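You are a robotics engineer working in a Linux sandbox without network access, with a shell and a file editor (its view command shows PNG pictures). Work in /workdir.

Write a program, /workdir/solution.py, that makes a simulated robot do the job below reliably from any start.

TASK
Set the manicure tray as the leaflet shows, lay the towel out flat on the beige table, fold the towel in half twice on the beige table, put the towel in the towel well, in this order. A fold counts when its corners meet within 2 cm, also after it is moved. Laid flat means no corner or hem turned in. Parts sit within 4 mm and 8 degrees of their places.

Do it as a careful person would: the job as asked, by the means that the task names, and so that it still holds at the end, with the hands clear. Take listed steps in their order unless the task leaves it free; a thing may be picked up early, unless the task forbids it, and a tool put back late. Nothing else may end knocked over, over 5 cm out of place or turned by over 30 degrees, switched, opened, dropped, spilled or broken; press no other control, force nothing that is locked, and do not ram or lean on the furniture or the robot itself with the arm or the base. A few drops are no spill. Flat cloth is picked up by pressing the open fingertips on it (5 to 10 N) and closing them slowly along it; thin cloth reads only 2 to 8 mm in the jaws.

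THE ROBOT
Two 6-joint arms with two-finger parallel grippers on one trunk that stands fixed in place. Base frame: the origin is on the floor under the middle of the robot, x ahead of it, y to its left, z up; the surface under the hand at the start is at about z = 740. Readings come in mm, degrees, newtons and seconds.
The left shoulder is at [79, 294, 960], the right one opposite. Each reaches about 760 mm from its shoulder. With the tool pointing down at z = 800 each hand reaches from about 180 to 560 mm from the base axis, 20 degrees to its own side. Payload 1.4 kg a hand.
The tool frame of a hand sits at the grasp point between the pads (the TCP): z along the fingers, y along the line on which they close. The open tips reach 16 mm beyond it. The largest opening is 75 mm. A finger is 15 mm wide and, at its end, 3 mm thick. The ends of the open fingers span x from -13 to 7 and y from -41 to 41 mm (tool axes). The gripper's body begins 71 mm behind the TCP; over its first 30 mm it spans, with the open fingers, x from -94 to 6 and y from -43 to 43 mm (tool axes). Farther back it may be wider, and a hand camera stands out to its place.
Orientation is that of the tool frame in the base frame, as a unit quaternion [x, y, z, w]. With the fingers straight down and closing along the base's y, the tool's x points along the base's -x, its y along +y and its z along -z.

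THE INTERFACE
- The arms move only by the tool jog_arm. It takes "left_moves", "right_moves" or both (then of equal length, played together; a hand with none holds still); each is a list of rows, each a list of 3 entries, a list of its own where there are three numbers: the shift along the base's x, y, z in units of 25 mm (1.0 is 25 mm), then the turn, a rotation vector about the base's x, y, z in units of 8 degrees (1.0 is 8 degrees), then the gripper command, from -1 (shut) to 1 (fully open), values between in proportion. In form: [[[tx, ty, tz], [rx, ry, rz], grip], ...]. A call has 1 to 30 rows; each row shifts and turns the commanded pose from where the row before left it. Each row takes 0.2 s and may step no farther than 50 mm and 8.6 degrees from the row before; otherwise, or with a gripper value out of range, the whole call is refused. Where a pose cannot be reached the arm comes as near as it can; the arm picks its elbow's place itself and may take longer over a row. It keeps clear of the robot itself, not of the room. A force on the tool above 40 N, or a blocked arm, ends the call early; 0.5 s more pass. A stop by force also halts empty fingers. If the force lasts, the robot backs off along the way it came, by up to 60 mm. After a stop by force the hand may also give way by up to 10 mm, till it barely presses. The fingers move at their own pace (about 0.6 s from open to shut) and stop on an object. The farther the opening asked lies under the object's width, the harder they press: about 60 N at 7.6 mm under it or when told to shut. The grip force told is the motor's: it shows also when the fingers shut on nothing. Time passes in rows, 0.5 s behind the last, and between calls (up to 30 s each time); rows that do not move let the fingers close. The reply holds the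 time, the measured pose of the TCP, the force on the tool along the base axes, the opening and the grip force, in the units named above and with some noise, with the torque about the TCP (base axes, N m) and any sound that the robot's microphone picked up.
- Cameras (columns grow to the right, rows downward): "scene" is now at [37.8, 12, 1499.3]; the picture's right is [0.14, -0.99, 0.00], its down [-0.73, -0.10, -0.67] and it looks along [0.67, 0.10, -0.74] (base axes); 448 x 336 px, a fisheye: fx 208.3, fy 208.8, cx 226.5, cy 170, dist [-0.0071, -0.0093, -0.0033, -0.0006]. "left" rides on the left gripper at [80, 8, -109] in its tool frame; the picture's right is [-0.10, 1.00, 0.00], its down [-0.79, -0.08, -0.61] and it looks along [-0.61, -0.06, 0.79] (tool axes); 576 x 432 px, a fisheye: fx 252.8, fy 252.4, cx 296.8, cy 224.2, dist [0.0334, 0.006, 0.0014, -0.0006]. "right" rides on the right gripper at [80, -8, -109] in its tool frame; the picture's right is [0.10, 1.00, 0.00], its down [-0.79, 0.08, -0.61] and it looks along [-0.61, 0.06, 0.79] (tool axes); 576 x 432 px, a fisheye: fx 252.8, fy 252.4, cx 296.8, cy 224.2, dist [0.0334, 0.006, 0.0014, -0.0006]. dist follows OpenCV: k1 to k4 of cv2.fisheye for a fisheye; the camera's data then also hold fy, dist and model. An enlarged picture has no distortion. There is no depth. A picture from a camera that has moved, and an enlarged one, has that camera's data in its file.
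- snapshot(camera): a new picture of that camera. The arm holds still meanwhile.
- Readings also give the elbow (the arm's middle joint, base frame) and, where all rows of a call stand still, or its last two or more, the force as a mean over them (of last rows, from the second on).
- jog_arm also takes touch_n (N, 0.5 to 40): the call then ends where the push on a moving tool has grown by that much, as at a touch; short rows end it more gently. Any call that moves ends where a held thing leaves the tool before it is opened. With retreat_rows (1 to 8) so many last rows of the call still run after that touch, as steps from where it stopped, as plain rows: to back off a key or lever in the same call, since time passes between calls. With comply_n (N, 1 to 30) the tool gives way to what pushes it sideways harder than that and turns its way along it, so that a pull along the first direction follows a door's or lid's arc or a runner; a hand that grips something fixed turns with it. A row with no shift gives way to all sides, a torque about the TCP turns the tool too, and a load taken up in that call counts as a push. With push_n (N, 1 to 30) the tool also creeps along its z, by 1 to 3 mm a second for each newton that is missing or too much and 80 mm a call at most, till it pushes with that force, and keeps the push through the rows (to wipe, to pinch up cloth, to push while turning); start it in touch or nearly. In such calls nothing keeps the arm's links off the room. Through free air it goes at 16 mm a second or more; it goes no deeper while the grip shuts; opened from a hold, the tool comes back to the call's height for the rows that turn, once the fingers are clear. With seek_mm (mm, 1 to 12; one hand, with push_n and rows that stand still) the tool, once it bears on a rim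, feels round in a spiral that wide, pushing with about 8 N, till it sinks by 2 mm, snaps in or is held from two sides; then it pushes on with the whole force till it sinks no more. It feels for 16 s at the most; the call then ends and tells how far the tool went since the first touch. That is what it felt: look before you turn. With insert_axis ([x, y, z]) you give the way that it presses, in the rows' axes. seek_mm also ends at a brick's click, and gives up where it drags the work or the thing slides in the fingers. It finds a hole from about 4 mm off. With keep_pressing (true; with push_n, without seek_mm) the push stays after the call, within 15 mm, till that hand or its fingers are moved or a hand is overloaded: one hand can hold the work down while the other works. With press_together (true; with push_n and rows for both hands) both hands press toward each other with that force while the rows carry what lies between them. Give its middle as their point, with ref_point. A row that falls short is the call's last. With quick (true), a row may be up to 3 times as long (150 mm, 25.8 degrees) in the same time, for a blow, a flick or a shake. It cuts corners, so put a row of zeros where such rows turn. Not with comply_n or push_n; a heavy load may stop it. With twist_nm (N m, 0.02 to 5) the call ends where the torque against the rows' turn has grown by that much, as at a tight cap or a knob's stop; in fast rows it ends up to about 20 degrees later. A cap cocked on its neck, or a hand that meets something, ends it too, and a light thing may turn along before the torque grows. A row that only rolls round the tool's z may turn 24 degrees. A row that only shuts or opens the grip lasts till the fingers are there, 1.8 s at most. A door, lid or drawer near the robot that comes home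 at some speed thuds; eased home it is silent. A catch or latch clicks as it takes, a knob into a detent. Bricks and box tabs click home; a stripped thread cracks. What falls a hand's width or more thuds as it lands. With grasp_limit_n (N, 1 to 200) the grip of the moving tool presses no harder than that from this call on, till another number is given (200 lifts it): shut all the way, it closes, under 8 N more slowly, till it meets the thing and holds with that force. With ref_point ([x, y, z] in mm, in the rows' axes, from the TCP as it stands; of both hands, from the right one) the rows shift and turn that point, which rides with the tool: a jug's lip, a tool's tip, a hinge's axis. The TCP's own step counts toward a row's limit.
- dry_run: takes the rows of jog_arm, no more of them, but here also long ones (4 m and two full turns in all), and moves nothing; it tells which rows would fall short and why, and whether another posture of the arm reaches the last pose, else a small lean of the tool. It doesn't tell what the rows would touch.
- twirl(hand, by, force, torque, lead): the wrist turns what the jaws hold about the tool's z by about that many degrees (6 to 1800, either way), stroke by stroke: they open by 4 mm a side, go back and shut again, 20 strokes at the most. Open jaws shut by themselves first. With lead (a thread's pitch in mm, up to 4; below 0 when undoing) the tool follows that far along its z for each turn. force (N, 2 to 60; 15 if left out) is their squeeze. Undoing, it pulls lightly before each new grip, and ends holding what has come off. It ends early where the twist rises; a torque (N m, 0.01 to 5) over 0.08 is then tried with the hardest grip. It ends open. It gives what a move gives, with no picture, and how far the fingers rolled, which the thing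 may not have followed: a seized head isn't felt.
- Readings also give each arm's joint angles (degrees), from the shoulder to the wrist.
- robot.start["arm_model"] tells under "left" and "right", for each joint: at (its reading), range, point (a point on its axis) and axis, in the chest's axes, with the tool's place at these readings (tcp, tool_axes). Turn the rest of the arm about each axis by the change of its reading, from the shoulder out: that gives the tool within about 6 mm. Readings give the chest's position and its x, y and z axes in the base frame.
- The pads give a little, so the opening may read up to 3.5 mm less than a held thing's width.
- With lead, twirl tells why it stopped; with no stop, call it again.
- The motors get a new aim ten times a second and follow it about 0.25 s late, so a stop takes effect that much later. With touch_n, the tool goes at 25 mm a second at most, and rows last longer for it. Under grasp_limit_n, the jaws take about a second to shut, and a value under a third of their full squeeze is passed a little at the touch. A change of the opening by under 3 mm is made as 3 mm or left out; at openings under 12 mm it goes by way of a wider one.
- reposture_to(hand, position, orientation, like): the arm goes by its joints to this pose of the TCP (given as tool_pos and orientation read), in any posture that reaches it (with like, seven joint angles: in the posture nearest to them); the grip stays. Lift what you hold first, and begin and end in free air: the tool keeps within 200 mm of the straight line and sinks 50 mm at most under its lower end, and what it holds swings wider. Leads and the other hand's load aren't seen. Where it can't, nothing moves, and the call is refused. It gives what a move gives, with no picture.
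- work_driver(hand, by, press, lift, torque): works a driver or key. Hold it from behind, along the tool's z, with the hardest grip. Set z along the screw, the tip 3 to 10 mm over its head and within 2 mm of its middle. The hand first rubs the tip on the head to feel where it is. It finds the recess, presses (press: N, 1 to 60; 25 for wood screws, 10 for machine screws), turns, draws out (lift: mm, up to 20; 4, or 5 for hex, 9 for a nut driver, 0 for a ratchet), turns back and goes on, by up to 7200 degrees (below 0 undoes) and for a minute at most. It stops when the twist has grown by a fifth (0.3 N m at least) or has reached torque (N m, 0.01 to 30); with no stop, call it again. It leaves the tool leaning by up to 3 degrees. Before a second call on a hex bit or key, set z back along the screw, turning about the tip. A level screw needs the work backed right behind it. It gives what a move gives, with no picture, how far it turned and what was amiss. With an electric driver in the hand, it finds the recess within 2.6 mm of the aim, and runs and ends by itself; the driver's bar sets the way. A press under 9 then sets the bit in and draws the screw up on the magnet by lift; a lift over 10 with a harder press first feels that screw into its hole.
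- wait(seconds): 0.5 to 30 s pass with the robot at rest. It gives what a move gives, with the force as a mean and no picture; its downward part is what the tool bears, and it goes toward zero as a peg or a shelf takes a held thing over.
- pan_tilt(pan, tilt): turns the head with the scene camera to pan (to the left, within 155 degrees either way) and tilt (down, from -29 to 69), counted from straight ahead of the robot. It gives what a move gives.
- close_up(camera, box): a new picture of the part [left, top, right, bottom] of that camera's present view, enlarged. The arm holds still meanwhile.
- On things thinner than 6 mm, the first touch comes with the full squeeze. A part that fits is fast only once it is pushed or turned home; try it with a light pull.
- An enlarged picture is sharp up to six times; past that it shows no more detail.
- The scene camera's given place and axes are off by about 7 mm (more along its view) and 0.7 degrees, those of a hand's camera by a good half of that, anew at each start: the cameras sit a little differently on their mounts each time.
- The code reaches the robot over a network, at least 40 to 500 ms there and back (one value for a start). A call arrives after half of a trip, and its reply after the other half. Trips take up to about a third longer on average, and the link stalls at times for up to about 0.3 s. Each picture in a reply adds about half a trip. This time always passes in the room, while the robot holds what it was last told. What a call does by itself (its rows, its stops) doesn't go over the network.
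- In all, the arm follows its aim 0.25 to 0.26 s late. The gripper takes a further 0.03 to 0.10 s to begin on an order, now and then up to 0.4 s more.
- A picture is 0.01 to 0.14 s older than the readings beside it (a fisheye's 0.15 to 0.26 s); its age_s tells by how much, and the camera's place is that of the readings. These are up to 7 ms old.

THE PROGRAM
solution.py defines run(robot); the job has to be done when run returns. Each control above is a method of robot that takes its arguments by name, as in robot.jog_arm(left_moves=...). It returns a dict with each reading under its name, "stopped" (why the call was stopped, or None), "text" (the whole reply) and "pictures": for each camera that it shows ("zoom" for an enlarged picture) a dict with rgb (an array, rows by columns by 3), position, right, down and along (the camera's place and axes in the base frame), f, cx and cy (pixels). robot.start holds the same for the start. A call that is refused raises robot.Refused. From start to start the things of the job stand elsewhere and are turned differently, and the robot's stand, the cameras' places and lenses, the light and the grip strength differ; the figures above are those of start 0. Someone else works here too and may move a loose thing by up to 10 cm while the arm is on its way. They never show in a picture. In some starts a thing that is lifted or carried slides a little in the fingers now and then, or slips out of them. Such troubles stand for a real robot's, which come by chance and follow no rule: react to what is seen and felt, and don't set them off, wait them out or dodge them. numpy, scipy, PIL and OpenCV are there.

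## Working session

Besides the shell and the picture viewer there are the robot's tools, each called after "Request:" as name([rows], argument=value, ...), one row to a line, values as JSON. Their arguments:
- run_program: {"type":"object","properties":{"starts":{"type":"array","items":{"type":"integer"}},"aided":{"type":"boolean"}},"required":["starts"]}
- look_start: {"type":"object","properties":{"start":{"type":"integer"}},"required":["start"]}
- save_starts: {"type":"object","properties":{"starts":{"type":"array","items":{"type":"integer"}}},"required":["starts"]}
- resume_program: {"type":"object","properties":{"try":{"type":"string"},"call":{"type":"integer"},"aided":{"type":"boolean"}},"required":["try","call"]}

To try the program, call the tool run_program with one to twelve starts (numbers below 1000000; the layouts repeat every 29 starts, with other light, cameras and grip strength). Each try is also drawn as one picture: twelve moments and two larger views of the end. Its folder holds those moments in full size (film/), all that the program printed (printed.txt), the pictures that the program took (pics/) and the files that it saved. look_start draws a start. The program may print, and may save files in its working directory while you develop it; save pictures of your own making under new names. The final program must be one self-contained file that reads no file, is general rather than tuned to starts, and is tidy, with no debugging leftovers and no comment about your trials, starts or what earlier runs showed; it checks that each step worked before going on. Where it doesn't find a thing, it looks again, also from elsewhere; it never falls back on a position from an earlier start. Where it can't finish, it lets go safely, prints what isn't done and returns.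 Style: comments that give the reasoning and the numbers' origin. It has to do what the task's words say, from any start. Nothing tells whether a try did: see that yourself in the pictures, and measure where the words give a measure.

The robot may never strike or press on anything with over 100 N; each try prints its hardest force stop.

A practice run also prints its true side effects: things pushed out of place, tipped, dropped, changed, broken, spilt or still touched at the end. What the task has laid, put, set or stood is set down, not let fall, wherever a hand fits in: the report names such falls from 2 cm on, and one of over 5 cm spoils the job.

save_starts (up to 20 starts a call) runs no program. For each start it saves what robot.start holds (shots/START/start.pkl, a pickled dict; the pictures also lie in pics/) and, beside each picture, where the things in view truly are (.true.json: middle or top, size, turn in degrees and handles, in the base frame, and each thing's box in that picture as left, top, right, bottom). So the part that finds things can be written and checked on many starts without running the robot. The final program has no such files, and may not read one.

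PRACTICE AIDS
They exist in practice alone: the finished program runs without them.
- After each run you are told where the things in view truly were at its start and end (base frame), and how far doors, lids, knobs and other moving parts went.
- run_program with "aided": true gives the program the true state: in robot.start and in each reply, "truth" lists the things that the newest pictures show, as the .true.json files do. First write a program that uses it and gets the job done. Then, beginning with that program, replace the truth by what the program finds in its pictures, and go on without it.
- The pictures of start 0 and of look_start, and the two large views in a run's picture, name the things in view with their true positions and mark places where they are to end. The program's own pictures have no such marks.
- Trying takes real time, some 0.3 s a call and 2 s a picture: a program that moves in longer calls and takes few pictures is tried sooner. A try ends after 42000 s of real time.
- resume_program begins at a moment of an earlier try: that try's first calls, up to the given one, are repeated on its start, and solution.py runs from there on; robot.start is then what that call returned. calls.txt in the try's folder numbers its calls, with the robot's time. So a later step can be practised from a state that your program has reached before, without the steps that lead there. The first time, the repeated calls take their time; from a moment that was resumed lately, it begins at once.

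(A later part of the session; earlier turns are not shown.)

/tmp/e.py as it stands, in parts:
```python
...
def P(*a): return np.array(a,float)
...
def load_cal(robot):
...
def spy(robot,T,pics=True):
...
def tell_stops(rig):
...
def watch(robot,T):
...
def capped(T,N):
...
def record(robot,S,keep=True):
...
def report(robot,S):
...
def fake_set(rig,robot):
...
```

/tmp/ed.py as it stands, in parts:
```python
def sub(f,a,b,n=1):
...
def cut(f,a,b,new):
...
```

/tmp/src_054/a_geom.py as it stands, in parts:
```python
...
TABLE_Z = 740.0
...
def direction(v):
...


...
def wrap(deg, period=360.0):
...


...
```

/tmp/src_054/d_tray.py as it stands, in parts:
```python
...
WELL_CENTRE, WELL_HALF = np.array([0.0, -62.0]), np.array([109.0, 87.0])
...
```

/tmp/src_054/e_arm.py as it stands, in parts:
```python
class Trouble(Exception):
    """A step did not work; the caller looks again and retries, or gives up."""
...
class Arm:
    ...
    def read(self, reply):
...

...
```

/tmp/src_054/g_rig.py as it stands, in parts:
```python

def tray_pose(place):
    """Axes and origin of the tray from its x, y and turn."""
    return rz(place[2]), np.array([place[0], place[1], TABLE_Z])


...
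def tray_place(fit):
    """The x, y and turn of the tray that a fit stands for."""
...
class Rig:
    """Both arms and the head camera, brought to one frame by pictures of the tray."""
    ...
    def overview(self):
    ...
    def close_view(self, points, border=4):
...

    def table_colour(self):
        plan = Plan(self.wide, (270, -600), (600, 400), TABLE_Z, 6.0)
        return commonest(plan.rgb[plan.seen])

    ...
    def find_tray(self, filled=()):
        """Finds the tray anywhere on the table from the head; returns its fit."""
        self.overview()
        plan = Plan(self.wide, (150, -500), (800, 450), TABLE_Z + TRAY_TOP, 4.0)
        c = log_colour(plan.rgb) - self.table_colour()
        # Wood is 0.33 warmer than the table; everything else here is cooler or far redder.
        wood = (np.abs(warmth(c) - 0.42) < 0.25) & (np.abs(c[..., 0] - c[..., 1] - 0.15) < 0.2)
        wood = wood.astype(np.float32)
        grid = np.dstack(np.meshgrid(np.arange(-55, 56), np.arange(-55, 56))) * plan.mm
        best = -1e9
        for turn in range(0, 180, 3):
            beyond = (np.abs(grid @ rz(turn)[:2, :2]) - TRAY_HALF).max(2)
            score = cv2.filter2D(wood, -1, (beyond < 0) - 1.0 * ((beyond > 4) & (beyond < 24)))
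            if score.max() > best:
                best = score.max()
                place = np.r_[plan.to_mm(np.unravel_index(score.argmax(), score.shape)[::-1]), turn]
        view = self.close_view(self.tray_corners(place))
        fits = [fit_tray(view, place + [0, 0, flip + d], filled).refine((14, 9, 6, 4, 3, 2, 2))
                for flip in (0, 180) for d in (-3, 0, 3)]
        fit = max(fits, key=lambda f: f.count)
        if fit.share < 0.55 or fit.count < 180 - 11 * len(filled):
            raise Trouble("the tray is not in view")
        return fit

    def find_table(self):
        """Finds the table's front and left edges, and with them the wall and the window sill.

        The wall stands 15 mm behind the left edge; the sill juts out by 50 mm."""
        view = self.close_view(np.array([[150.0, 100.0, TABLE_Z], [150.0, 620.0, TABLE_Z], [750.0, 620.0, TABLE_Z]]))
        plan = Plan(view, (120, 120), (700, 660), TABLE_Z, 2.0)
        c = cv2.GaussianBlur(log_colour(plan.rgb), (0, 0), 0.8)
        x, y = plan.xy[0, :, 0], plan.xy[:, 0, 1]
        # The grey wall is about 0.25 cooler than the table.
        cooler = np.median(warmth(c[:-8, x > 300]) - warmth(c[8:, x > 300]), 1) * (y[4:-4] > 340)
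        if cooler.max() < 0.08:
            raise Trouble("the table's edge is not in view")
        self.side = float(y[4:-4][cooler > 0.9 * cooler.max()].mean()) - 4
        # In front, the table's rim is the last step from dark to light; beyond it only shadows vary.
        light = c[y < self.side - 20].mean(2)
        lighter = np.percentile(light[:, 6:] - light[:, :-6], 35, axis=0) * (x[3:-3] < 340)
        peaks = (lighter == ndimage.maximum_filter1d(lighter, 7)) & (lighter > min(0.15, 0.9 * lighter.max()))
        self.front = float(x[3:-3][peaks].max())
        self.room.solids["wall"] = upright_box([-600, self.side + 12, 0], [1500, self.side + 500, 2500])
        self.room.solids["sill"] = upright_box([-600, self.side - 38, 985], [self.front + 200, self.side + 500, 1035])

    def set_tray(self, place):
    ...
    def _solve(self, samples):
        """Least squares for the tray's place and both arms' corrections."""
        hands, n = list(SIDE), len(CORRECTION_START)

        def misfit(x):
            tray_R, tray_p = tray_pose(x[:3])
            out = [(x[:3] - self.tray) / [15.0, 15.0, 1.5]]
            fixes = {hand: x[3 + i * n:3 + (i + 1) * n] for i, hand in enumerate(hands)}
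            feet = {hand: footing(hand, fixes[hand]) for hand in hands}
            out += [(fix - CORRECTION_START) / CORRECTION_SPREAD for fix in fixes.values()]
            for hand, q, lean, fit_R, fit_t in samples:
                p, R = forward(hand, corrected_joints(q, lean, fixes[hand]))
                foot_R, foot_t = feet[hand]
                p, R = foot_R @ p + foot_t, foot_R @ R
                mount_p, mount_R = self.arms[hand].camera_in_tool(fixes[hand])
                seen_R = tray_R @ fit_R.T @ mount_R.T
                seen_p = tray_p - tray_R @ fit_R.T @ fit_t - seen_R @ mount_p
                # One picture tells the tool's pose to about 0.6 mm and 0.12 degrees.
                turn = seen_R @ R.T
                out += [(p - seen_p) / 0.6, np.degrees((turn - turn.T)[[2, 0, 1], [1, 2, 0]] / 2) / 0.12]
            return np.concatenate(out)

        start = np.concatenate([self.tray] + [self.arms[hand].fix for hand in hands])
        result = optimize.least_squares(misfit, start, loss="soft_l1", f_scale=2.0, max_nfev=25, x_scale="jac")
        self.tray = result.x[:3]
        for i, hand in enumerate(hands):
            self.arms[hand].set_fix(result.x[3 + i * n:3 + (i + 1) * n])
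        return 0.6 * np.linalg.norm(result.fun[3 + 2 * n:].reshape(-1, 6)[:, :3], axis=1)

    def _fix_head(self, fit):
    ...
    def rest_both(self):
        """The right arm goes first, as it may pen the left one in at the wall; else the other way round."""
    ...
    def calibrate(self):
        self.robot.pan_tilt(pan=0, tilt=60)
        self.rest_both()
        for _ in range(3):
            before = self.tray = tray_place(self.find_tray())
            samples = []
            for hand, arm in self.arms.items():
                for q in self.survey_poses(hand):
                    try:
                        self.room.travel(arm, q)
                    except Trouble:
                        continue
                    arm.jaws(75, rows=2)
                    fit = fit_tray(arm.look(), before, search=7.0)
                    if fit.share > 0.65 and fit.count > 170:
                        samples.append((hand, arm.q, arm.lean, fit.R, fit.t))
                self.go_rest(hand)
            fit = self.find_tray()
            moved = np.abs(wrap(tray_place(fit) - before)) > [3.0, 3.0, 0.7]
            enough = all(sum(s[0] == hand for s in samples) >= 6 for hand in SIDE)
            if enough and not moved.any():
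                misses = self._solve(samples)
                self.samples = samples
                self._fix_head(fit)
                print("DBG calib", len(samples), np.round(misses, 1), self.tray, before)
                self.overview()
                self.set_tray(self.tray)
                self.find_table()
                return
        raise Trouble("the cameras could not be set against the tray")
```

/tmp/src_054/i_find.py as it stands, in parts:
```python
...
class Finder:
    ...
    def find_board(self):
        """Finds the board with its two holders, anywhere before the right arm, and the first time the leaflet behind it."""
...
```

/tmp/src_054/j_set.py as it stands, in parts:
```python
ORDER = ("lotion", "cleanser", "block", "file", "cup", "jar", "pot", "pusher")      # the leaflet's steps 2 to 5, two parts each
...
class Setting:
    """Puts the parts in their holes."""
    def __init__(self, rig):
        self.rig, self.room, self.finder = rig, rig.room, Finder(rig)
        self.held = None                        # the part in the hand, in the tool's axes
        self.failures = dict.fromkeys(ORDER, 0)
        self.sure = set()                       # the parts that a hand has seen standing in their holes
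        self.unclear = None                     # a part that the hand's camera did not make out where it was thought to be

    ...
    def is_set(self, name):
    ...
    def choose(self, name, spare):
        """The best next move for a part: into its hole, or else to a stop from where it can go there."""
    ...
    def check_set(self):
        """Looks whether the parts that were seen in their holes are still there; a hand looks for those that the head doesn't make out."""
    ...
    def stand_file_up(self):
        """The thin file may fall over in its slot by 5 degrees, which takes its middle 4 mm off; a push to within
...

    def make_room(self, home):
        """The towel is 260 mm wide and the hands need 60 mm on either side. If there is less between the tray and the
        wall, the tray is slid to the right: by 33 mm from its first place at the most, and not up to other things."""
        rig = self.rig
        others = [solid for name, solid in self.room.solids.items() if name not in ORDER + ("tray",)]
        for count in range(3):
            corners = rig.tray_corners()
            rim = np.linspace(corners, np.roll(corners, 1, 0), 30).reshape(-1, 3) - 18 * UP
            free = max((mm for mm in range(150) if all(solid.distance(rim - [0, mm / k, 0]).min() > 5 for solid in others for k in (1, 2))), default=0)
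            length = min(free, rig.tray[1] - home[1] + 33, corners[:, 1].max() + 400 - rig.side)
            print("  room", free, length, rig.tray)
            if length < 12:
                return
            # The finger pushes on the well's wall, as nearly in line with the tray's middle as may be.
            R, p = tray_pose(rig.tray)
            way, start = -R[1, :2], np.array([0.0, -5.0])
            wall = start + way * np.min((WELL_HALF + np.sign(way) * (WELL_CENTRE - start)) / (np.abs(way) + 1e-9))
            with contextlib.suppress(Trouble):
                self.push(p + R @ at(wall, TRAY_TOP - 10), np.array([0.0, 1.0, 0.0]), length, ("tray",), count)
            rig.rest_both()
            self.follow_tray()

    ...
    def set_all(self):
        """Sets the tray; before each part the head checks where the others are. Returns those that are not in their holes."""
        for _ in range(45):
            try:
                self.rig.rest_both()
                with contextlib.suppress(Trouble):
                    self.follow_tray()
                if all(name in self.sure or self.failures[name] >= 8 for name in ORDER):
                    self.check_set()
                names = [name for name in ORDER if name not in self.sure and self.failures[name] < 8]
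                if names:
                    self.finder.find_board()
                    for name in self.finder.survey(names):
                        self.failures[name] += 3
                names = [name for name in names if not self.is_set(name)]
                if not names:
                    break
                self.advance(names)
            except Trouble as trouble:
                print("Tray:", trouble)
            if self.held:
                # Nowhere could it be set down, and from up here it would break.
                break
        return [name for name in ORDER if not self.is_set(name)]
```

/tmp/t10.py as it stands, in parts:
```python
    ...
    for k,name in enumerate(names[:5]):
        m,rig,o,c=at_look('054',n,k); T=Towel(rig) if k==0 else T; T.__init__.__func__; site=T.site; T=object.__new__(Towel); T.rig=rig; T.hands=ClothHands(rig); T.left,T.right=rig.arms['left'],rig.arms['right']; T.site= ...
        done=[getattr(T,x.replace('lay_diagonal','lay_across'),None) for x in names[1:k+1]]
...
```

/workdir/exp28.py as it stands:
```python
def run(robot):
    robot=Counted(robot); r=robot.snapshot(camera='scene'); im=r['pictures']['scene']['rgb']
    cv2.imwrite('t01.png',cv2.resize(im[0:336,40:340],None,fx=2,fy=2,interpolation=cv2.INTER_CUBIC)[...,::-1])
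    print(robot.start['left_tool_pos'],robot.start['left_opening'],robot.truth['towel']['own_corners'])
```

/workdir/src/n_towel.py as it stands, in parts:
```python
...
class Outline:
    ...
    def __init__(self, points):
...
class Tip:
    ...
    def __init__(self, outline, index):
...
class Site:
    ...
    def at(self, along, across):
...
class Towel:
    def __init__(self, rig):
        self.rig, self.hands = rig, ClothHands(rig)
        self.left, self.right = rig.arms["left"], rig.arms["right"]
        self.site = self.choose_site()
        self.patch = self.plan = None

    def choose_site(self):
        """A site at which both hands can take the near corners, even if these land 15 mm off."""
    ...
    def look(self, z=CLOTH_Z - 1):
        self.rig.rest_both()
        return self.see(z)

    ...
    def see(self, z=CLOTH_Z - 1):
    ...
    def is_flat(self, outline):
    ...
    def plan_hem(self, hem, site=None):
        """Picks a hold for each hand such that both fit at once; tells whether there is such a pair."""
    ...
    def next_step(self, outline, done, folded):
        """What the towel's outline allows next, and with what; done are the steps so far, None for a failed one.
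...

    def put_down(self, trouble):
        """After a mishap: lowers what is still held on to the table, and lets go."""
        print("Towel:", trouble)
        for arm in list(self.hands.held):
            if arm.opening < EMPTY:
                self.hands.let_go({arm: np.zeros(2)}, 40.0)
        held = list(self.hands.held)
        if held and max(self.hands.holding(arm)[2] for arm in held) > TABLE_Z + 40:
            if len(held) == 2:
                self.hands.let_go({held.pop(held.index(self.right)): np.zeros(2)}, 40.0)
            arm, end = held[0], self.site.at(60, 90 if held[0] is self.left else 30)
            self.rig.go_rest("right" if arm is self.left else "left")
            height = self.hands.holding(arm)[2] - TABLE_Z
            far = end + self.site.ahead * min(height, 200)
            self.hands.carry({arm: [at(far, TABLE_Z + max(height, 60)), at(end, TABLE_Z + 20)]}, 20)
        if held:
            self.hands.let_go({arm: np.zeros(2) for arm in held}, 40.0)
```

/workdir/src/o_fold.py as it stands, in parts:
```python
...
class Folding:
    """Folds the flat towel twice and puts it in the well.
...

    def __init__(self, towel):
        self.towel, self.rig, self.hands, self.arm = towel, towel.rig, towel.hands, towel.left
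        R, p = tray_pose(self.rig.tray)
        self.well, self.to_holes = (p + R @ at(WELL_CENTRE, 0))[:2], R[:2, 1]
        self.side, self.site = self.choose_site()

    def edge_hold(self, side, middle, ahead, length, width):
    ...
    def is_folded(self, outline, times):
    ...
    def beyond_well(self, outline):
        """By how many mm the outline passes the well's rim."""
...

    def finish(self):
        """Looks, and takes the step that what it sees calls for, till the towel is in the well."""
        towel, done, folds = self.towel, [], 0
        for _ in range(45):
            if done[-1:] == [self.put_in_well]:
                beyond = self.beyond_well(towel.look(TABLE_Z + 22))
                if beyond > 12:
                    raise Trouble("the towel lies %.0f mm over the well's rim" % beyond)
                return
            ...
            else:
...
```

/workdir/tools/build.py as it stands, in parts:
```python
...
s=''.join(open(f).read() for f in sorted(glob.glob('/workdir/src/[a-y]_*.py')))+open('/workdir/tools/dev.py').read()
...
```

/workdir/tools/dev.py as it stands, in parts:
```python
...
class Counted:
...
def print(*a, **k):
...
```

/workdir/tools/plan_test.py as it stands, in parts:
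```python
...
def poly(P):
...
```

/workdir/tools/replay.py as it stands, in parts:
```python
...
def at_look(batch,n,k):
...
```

```bash
cd /workdir && cat src/i_find.py | sed -n 1,192p
```

```text
BOARD = Shape([(0, 150, "slate"), (8, 150, "slate")], depth=70 / 150)
HOLDERS = {"file holder": (113, 40), "pusher holder": (-35, -40)}       # on the board, from its middle
LEAFLET = Shape([(0, 210, "white"), (297, 210, "white")], depth=0.004)
SEEN = 0.3                                      # true fits have a quality of 0.4 to 0.8, false ones up to 0.25


def shifts(xs, ys):
    return np.transpose(combinations(xs, ys, [0.0]))


def finger_mask(view, pose, opening, holding):
    """Where the gripper hides things from its own camera. What it holds is hidden by the fingers' fronts alone."""
    mask = np.zeros(view.rgb.shape[:2], np.float32)
    x, y, z, _, side = HAND_SHAPE.T
    points = np.c_[x - 1, y + side * (opening + 2), z - 1]
    rail = np.transpose(combinations([-90, 7], np.arange(-60, 61, 20), [-100, -69]))
    for piece in [points[(side == s) & ((x > 5) | (not holding))] for s in (-0.5, 0.5)] + [rail]:
        cv2.fillConvexPoly(mask, cv2.convexHull(view.project(piece @ pose[1].T + pose[0]).round().astype(np.int32)), 1.0)
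    return mask if holding else cv2.dilate(mask, np.ones((9, 9)))


class Finder:
    """Finds the parts and what stands round them, and keeps the room's picture of them."""

    def __init__(self, rig):
        self.rig, self.room = rig, rig.room
        self.parts, self.board = {}, None

    def note(self, name, part):
        """Enters a part as standing or lying there; None while it is in a hand."""
        self.parts[name] = part
        self.room.solids.pop(name, None)
        if part:
            self.room.solids[name] = part.solid()

    def head_sight(self, points):
        return Sight(self.rig.close_view(points), self.rig.table_colour(), self.room, 2.5)

    def head_sights(self, low, high):
        """Enlarged pictures of a part of the table, in tiles of at most 300 mm."""
        xs, ys = (np.linspace(a, b, math.ceil((b - a) / 300) + 1) for a, b in zip(low, high))
        return [self.head_sight(np.transpose(combinations(xs[i:i + 2], ys[j:j + 2], [TABLE_Z, TABLE_Z + 70])))
                for i in range(len(xs) - 1) for j in range(len(ys) - 1)]

    def hand_sight(self, arm, doubt=0.01):
        view = arm.look()
        fingers = finger_mask(view, arm.pose(), arm.opening, len(arm.load) > 0)
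        bare = shifts(np.arange(self.rig.front + 10, 900, 6), np.arange(-700, self.rig.side, 6)) + TABLE_Z * UP
        px = view.project(bare[self.room.floor(bare, 15.0) == TABLE_Z])
        px = px[view.inside(px) & (np.linalg.norm(px - view.c, axis=1) < 290) & (sample(fingers, px) == 0)]
        px = np.unique(px.astype(int) // 6, axis=0) * 6
        return Sight(view, commonest(view.rgb[px[:, 1], px[:, 0]]), self.room, doubt, (view, fingers), 1.5 * (len(arm.load) > 0))

    def hide_behind_others(self, sight, thing):
        """Adds the parts that stand between the hand's camera and this thing to what is hidden in its sight."""
        view, mask = sight.fingers
        way = (thing.middle - view.p)[:2]
        for part in filter(None, self.parts.values()):
            if 0 < (part.middle - view.p)[:2] @ way < way @ way - 15 * np.linalg.norm(way):
                cv2.fillConvexPoly(mask, cv2.convexHull(view.project(part.edges(view.p)[0]).round().astype(np.int32)), 1.0)

    def closer(self, arm, sight, thing):
        return Sight(arm.look_closely(sight.view, thing.corners()), sight.table, self.room, sight.doubt, sight.fingers, sight.shade)

    @staticmethod
    def best_of(guesses, sights, grid, mm, prior, count, reaches=(10, 6, 4, 3, 2, 1.5)):
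        """Slides each guess over a grid, and fits the few that come out best."""
        scores = [guess.scan(sights, grid, mm) for guess in guesses]
        best = np.argsort([-score.max() for score in scores])[:count]
        return max((Thing(guesses[k].shape, guesses[k].p + grid[scores[k].argmax()], guesses[k].R).fitted(sights, prior, reaches)
                    for k in best), key=lambda thing: thing.quality)

    def find_board(self):
        """Finds the board with its two holders, anywhere before the right arm, and the first time the leaflet behind it."""
        sight = self.head_sight(np.transpose(combinations([self.rig.front, 720], [-560, -80], [TABLE_Z])))
        guesses = [Thing(BOARD, [self.rig.front + 200, -300, TABLE_Z], rz(turn)) for turn in range(-40, 41, 4)]
        board = self.best_of(guesses, [sight], shifts(np.arange(-120, 151, 10), np.arange(-200, 181, 10)), 6.0,
                             spread(np.eye(3), (30, 30, 0.1), (0.1, 0.1, 6)), 3)
        if board.quality < 0.15:
            if self.board:
                return
            raise Trouble("the board is not in view")
        self.board, self.room.solids["board"] = board, Solid(board.middle, board.R, np.r_[BOARD.half, 4])
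        for name, xy in HOLDERS.items():
            self.room.solids[name] = Solid(board.p + board.R @ at(xy, 14), board.R, [15, 15, 14])
        if "leaflet" not in self.room.solids:
            self.find_leaflet()

    def find_leaflet(self):
        """Finds the leaflet, which stands behind the board and leans back by 27 degrees."""
        guesses = [Thing(LEAFLET, self.board.p + [245, 115, 0], rz(turn) @ ry(27) @ rz(90)) for turn in range(-28, 29, 4)]
        sight, prior = self.head_sight(np.vstack([guess.corners() for guess in guesses])), spread(np.eye(3), (30, 30, 1), (2, 2, 6))
        leaflet = self.best_of(guesses, [sight], shifts(np.arange(-30, 41, 5), np.arange(-70, 71, 5)), 6.0, prior, 3, (10, 6, 4))
        # Its printed frame looks much like its edges, so fits are begun on either side.
        leaflet = max((Thing(LEAFLET, leaflet.p + shift, leaflet.R).fitted([sight], prior, (8, 6, 4, 4))
                       for shift in shifts(np.arange(-20, 41, 10), (-10, 0, 10))), key=lambda thing: thing.quality)
        self.room.solids["leaflet"] = leaflet.solid()

    def rested(self, part, sights):
        """Fits a part again; one that is nearly upright or level is just so, as it rests on something flat."""
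        shape, R, middle = part.shape, part.R, part.middle
        tilt = next((angle for angle in (0, 90) if abs(part.tilt - angle) < 7), None)
        if tilt is None:
            return part.fitted(sights, spread(np.eye(3), (6, 6, 3), 5))
        R = rot(unit(np.cross(UP, R[:, 2])) * math.radians(tilt - part.tilt)) @ R
        if tilt == 0:
            # In a holder or a hole the foot is 18 mm under the rim.
            floor = self.room.floor(part.p, 0.0)
            middle[2] = floor - HOLE_DEPTH * (floor > part.p[2] + 9) + shape.height / 2
        else:
            R = R @ rz(wrap(direction(R[2]), 90))
            middle[2] = self.room.floor(middle, 0.0) + shape.half[1]
        return Thing(shape, middle - R[:, 2] * shape.height / 2, R).fitted(sights, spread(np.eye(3), (6, 6, 1.5), (1 + tilt / 60,) * 2 + (10,)))

    @staticmethod
    def footed(part, sights):
        """Fits a part whose foot is held by its hole, while it may lean a little; the file far more across its flat."""
        prior, to_foot = spread(np.eye(3), (1.2, 1.2, 1.5), 3), np.eye(6)
        to_foot[:3, 3:] = np.cross(np.eye(3), part.p - part.middle).T
        leans = [part.R @ rx(lean) for lean in ((-6, -3, 0, 3, 6) if part.shape.half[1] < 3 else (0,))]
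        return max((Thing(part.shape, part.at(HOLE_DEPTH / 2) - R[:, 2] * HOLE_DEPTH / 2, R).fitted(sights, to_foot.T @ prior @ to_foot, (4, 3, 2, 1.5))
                    for R in leans), key=lambda thing: thing.quality)

    def search(self, name, sights, low, high):
        """Looks for a part, standing or lying, wherever the sights agree on a patch of its key paint."""
        shape, found = SHAPES[name], []
        spins = [0] if shape.depth is None else range(0, 90 if shape.depth == 1 else 180, 15)
        grid = np.dstack(np.meshgrid(np.arange(low[0], high[0], 4.0), np.arange(low[1], high[1], 4.0), [0.0]))
        floor = self.room.floor(grid, 0.0)
        floor[floor > TABLE_Z + TRAY_TOP] -= HOLE_DEPTH
        for turns, foot in (([rz(spin) for spin in spins], 0), ([rz(yaw) @ ry(90) @ rz(90) for yaw in range(0, 360, 15)], shape.half[1])):
            points = grid + (floor + foot + shape.key[1] * turns[0][2, 2])[..., None] * UP
            shown = np.array([sight.shows(points) for sight in sights])
            votes = (shown * [sight.match(PAINTS[shape.key[0]], points) for sight in sights]).sum(0) / (shown.sum(0) + 0.5)
            # A large patch of the paint is the towel or the clothes.
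            votes = cv2.GaussianBlur(votes, (0, 0), 1.2) - 1.2 * cv2.blur(votes, (23, 23))
            peaks = (votes == ndimage.maximum_filter(votes, 9)) & (votes > max(0.05, 0.4 * votes.max()))
            for point in points[peaks][np.argsort(-votes[peaks])[:3]]:
                near = [sight for sight in sights if sight.shows(point)]
                guesses = [Thing(shape, point - R[:, 2] * shape.key[1], R) for R in turns]
                best = self.best_of(guesses, near, shifts(*[np.arange(-16, 17, 4)] * 2), 2.5, spread(np.eye(3), (10, 10, 4), 15), 3)
                best = self.rested(best, near)
                # Both ends of a cup look much alike, and the scan doesn't tell them apart.
                flipped = self.rested(Thing(shape, best.at(shape.height), best.R @ rx(180)), near)
                found.append(flipped if flipped.quality > (1.0 if best.tilt > 45 else 1.2) * best.quality else best)
                if found[-1].quality > 0.55:
                    return found[-1]
        return max(found, key=lambda part: part.quality, default=None)

    def look_down_on(self, arm, target):
        """A sight of the target from 330 mm, in the half of the picture that the fingers leave free."""
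        turn, pitch = combinations(range(-60, 61, 20), range(-10, 41, 10))
        R = tool_R(arm.heading(target) + turn, pitch)
        joints = arm.inverse(at(target, TABLE_Z + 20) - R @ (330 * unit([-0.31, 0, 0.95]) + arm.mount[0]), R)
        cost = 0.2 * np.abs(turn) + np.abs(pitch) + 999 * (arm.margin(joints) < 6) + 999 * (self.room.gaps(arm, joints, 75.0) < 30)
        if cost.min() > 999:
            raise NoWay("no place to look from")
        self.room.travel(arm, joints[cost.argmin()], 75.0, 45.0)
        arm.jaws(75)
        return self.hand_sight(arm, 2.0)

    def survey(self, names):
        """Makes sure where these parts are. Those that are not where they were are looked for, from the head
        and from a hand: first round the board, then all over the table. Returns those that are not found."""
        rig, middle = self.rig, self.board.middle[:2]
        for wide, low, high, targets in (
                (False, (rig.front - 10, middle[1] - 380), middle + (350, 130), middle + [(-80, -120), (140, -60), (120, -230)]),
                (True, (rig.front - 10, -760), (790, rig.side), [(330, -540), (520, -330), (310, -200), rig.tray[:2]])):
            rig.rest_both()
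            rig.overview()
            known = [name for name in names if self.parts.get(name)]
            sights = self.head_sights(low, high)
            names = [name for name in names if name not in known or self.parts[name].fitted(
                sights + [self.head_sight(self.parts[name].corners())] * (not any(s.shows(self.parts[name].middle) for s in sights)),
                spread(np.eye(3), 1.0, 1.0), (4, 2)).quality < SEEN]
            if not names:
                break
            # Till they are found, they may be anywhere, and as tall as the tallest.
            self.room.solids["unknown"] = upright_box(at(low, TABLE_Z), at(high, TABLE_Z + 125))
            for target in targets:
                with contextlib.suppress(Trouble):
                    sights.append(self.look_down_on(rig.arms["right"], target))
            del self.room.solids["unknown"]
            for name in names:
                part = self.search(name, sights, low, high)
                self.note(name, part if part and part.quality > SEEN else None)
            names = [name for name in names if not self.parts[name]]
            if not names:
                break
        return names
```

```bash
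cd /workdir && python - <<'E'
exec(open('/tmp/ed.py').read())
f='/workdir/src/g_rig.py'
sub(f,'''    def table_colour(self):''','''    def look_round(self, find):
        """What find() gives; if it fails, it is tried again with the head turned other ways."""
        try:
            return find()
        except Trouble:
            for pan, tilt in ((25, 50), (-25, 50)):
                self.robot.pan_tilt(pan=pan, tilt=tilt)
                try:
                    return find()
                except Trouble:
                    continue
                finally:
                    self.robot.pan_tilt(**HEAD_POSE)
                    self.overview()
            return find()

    def table_colour(self):''')
sub(f,'''def tray_pose(place):''','''HEAD_POSE = dict(pan=0, tilt=60)                # puts the table in the middle of the fisheye's picture


def tray_pose(place):''')
sub(f,'self.robot.pan_tilt(pan=0, tilt=60)','self.robot.pan_tilt(**HEAD_POSE)')
sub(f,'before = self.tray = tray_place(self.find_tray())','before = self.tray = tray_place(self.look_round(self.find_tray))')
sub(f,'''            fit = self.find_tray()
''','''            fit = self.look_round(self.find_tray)
''')
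sub(f,'''                self.samples = samples
''','')
sub(f,'''                misses = self._solve(samples)
''','''                self._solve(samples)
''')
sub(f,'''                print("DBG calib", len(samples), np.round(misses, 1), self.tray, before)
''','')
sub(f,'''        return 0.6 * np.linalg.norm(result.fun[3 + 2 * n:].reshape(-1, 6)[:, :3], axis=1)
''','')
sub(f,'''                self.find_table()
                return
''','''                return self.look_round(self.find_table)
''')
sub(f,'''        view = self.close_view(np.array([[150.0, 100.0''','''        self.overview()
        view = self.close_view(np.array([[150.0, 100.0''')
sub(f,'''                self.overview()
                self.set_tray''','''                self.set_tray''')
f='/workdir/src/j_set.py'
sub(f,'''        self.held = None                        # the part in the hand''','''        self.home = rig.tray                    # where the tray stood at first
        self.held = None                        # the part in the hand''')
sub(f,'def make_room(self, home):','def make_room(self):')
sub(f,'''        others = [solid for name, solid in self.room.solids.items() if name not in ORDER + ("tray",)]
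''','''        # Setting the parts shifts it by a few mm; if it lies farther off, someone else has put it there.
        home = self.home if np.linalg.norm((self.home - rig.tray)[:2]) < 25 else rig.tray
        others = [solid for name, solid in self.room.solids.items() if name not in ORDER + ("tray",)]
''')
sub(f,'''            rig.rest_both()
            self.follow_tray()

    def push''','''            rig.rest_both()
            with contextlib.suppress(Trouble):
                self.follow_tray()

    def push''')
f='/workdir/src/n_towel.py'
sub(f,'''        self.rig.rest_both()
        return self.see(z)''','''        self.rig.rest_both()
        return self.rig.look_round(lambda: self.see(z))''')
sub(f,'''        self.site = self.choose_site()
        self.patch = self.plan = None''','''        self.site = self.patch = self.plan = None''')
f='/workdir/src/o_fold.py'
sub(f,'''    def __init__(self, towel):
        self.towel, self.rig, self.hands, self.arm = towel, towel.rig, towel.hands, towel.left
        R, p = tray_pose(self.rig.tray)
        self.well, self.to_holes = (p + R @ at(WELL_CENTRE, 0))[:2], R[:2, 1]
        self.side, self.site = self.choose_site()
''','''    def __init__(self, setting):
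        self.setting, self.rig, self.towel = setting, setting.rig, Towel(setting.rig)
        self.hands, self.arm = self.towel.hands, self.towel.left
        self.tray = self.well = self.to_holes = self.side = self.site = None

    def follow_tray(self):
        """Looks whether the tray is still in its place, and lays the work out anew if it is not."""
        self.rig.rest_both()
        with contextlib.suppress(Trouble):
            self.setting.follow_tray()
        if self.tray is None or np.abs(wrap(self.rig.tray - self.tray)).max() > 8:
            self.tray, self.towel.site = self.rig.tray, self.towel.choose_site()
            self.side, self.site = self.choose_site()
        R, p = tray_pose(self.rig.tray)
        self.well, self.to_holes = (p + R @ at(WELL_CENTRE, 0))[:2], R[:2, 1]
''')
cut(f,'    def finish(self):',None,'''    def choose(self, outline, done):
        """The next step, and with what."""
        towel = self.towel
        if self.folds and self.is_folded(outline, self.folds) and done[-4:] != [None] * 4:
            return self.second_fold if self.folds == 1 else self.put_in_well, (outline,)
        step, arguments = towel.next_step(outline, done, self.folds > 0)
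        self.folds = 0
        if step == towel.lay_flat and towel.is_flat(outline) and towel.plan_hem(*arguments, self.site):
            return self.first_fold, arguments
        return step, arguments

    def finish(self):
        """Looks, and takes the step that what it sees calls for, till the towel is in the well."""
        towel, done = self.towel, []
        for _ in range(45):
            try:
                if done[-1:] == [self.put_in_well]:
                    if self.beyond_well(towel.look(TABLE_Z + 22)) < 12:
                        return
                    raise Trouble("it lies over the well's rim")
                self.follow_tray()
                step, arguments = self.choose(towel.look(), done)
                towel.last = step.__name__
                step(*arguments)
                done.append(step)
                self.folds += step in (self.first_fold, self.second_fold)
            except Trouble as trouble:
                print("Towel:", trouble)
                done.append(None)
                with contextlib.suppress(Trouble):
                    towel.put_down()
            if self.hands.held:
                raise Trouble("the towel cannot be laid down again")
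        raise Trouble("the towel would not lie flat and fold")
''')
sub(f,'''        self.tray = self.well =''','''        self.folds = 0
        self.tray = self.well =''')
f='/workdir/src/n_towel.py'
sub(f,'def put_down(self, trouble):','def put_down(self):')
sub(f,'''        print("Towel:", trouble)
''','')
open('/workdir/src/z_main.py','w').write('''

def run(robot):
    rig, undone = Rig(robot), ["setting the tray", "laying the towel flat, folding it and putting it in the well"]
    try:
        rig.calibrate()
        setting = Setting(rig)
        setting.set_all()
        if setting.held:
            raise Trouble("a part cannot be set down anywhere")
        setting.make_room()
        setting.stand_file_up()
        try:
            Folding(setting).finish()
            undone.pop()
        except Trouble as trouble:
            print("Stopped:", trouble)
        # The work beside the tray may have shaken it, so the parts are looked at once more.
        upright = setting.stand_file_up()
        rig.rest_both()
        setting.check_set()
        undone[:1] = ["standing the %s in its hole" % name for name in ORDER if not setting.is_set(name) or (name == "file" and not upright)]
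    except (Trouble, robot.Refused) as trouble:
        print("Stopped:", trouble)
    with contextlib.suppress(Trouble, robot.Refused):
        rig.rest_both()
    print("Not done: %s." % "; ".join(undone) if undone else "Done.")
''')
E
cat > exp30.py <<'E'
def run(robot):
    # the real run(), with logging
    robot=Counted(robot); G=globals(); box={}
    cal=Rig.calibrate; si=Setting.__init__; fi=Folding.__init__; ft=Folding.choose_site
    def calibrate(rig): cal(rig); tell_stops(rig); print('calibrated t %d'%robot.t)
    def s_init(S,rig): si(S,rig); record(robot,S,False); box['S']=S
    def f_init(F,S):
        report(robot,S); fi(F,S); T=F.towel; spy(robot,T,False); watch(robot,T); capped(T,CAP); box['T']=T
    def site(F):
        r=ft(F); T=F.towel; print('site',T.site.origin,'%.0f'%direction(T.site.ahead),'fold',r[0],r[1].origin,'%.0f'%direction(r[1].ahead),F.rig.front,F.rig.side); return r
    Rig.calibrate=calibrate; Setting.__init__=s_init; Folding.__init__=f_init; Folding.choose_site=site
    try: main(robot)
    except SystemError: print('CAP')
    except Exception:
        import traceback; print('EXC',traceback.format_exc()[-900:])
    if 'S' in box: report(robot,box['S'])
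CAP=14
E
cat > bf.sh <<'E'
#!/bin/bash
# full job with logging
cd /workdir; (sed 's/^def run(/def main(/' src/z_main.py; cat ${1:-exp30.py}) > /tmp/full.py; ./b.sh /tmp/full.py $2
E
chmod +x bf.sh
cat > exp26.py <<'E'
def run(robot):
    robot=Counted(robot); rig=load_cal(robot); tell_stops(rig); S=fake_set(rig,robot); S.filled=lambda:[]
    try:
        S.make_room(); F=Folding(S); T=F.towel; F.follow_tray(); spy(robot,T,False); watch(robot,T)
        print('site',T.site.origin,'%.0f'%direction(T.site.ahead),'fold',F.side,F.site.origin,'%.0f'%direction(F.site.ahead),rig.front,rig.side); capped(T,10)
        F.finish(); print('DONE')
    except (Trouble,SystemError) as e: print('TROUBLE',e)
    except Exception:
        import traceback; print('EXC',traceback.format_exc()[-700:])
E
grep -n "self.found" src/*.py; ./b.sh exp26.py; N=600 timeout 300 python tools/mock.py 3; sed -i 's/T=Towel(rig) if k==0 else T; T.__init__.__func__; site=T.site;/site=Towel(rig).choose_site() if k==0 else site;/' /tmp/t10.py
```

```text
src/d_tray.py:127:        self.found = (P[ok], px[ok] + off[ok, None] * n[ok], n[ok], e, outside[ok])
Traceback (most recent call last):
  File "/workdir/tools/mock.py", line 28, in <module>
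    try: runpy.run_path('/workdir/solution.py')['run'](Mock(int(sys.argv[1])))
         ~~~~~~~~~~~~~~~~~~~~~~~~~~~~~~~~~~~~~~~~~~~~~^^^^^^^^^^^^^^^^^^^^^^^^
  File "/workdir/solution.py", line 3164, in run
    robot=Counted(robot); rig=load_cal(robot); tell_stops(rig); S=fake_set(rig,robot); S.filled=lambda:[]
                                                                  ~~~~~~~~^^^^^^^^^^^
  File "/workdir/solution.py", line 3159, in fake_set
    S=Setting(rig); true_solids(rig,robot); S.finder.find_board()
                                            ~~~~~~~~~~~~~~~~~~~^^
  File "/workdir/solution.py", line 1429, in find_board
    raise Trouble("the board is not in view")
<run_path>.Trouble: the board is not in view
```

```bash
cd /workdir && python - <<'E'
exec(open('/tmp/ed.py').read())
sub('/workdir/src/g_rig.py','''                try:
                    return find()
                except Trouble:
                    continue''','''                try:
                    self.overview()
                    return find()
                except Trouble:
                    continue''')
sub('/workdir/src/g_rig.py','''        self.overview()
        view = self.close_view(np.array([[150.0, 100.0''','''        view = self.close_view(np.array([[150.0, 100.0''')
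sub('/workdir/src/g_rig.py','''                self.set_tray(self.tray)
''','''                self.overview()
                self.set_tray(self.tray)
''')
sub('/workdir/src/j_set.py','self.finder.find_board()','self.rig.look_round(self.finder.find_board)')
sub('/workdir/exp26.py','; S.filled=lambda:[]','')
sub('/workdir/src/d_tray.py','''        self.found = (P[ok], px[ok] + off[ok, None] * n[ok], n[ok], e, outside[ok])
''','')
E
cat > /tmp/t12.py <<'E'
exec(open('/workdir/tools/replay.py').read())
n=9; m,rig,o,c=at_look('054',n,0); S=Setting(rig); S.follow_tray=lambda:None; F=Folding(S); T=F.towel; T.still_there=lambda:None
looks=[at_look('054',n,k)[2] for k in (0,4,5,6,7)]; it=iter(looks)
T.look=lambda *a: next(it) if not a else poly([F.well+d for d in ([-50,-50],[50,-50],[50,50],[-50,50])])
T.see=lambda: poly([F.site.at(0,0),F.site.at(200,0),F.site.at(200,260),F.site.at(0,260)])
F.finish(); print('ok',m.t)
E
python /tmp/t12.py; ./bf.sh
```

```text
ok 246.10000000000008
```

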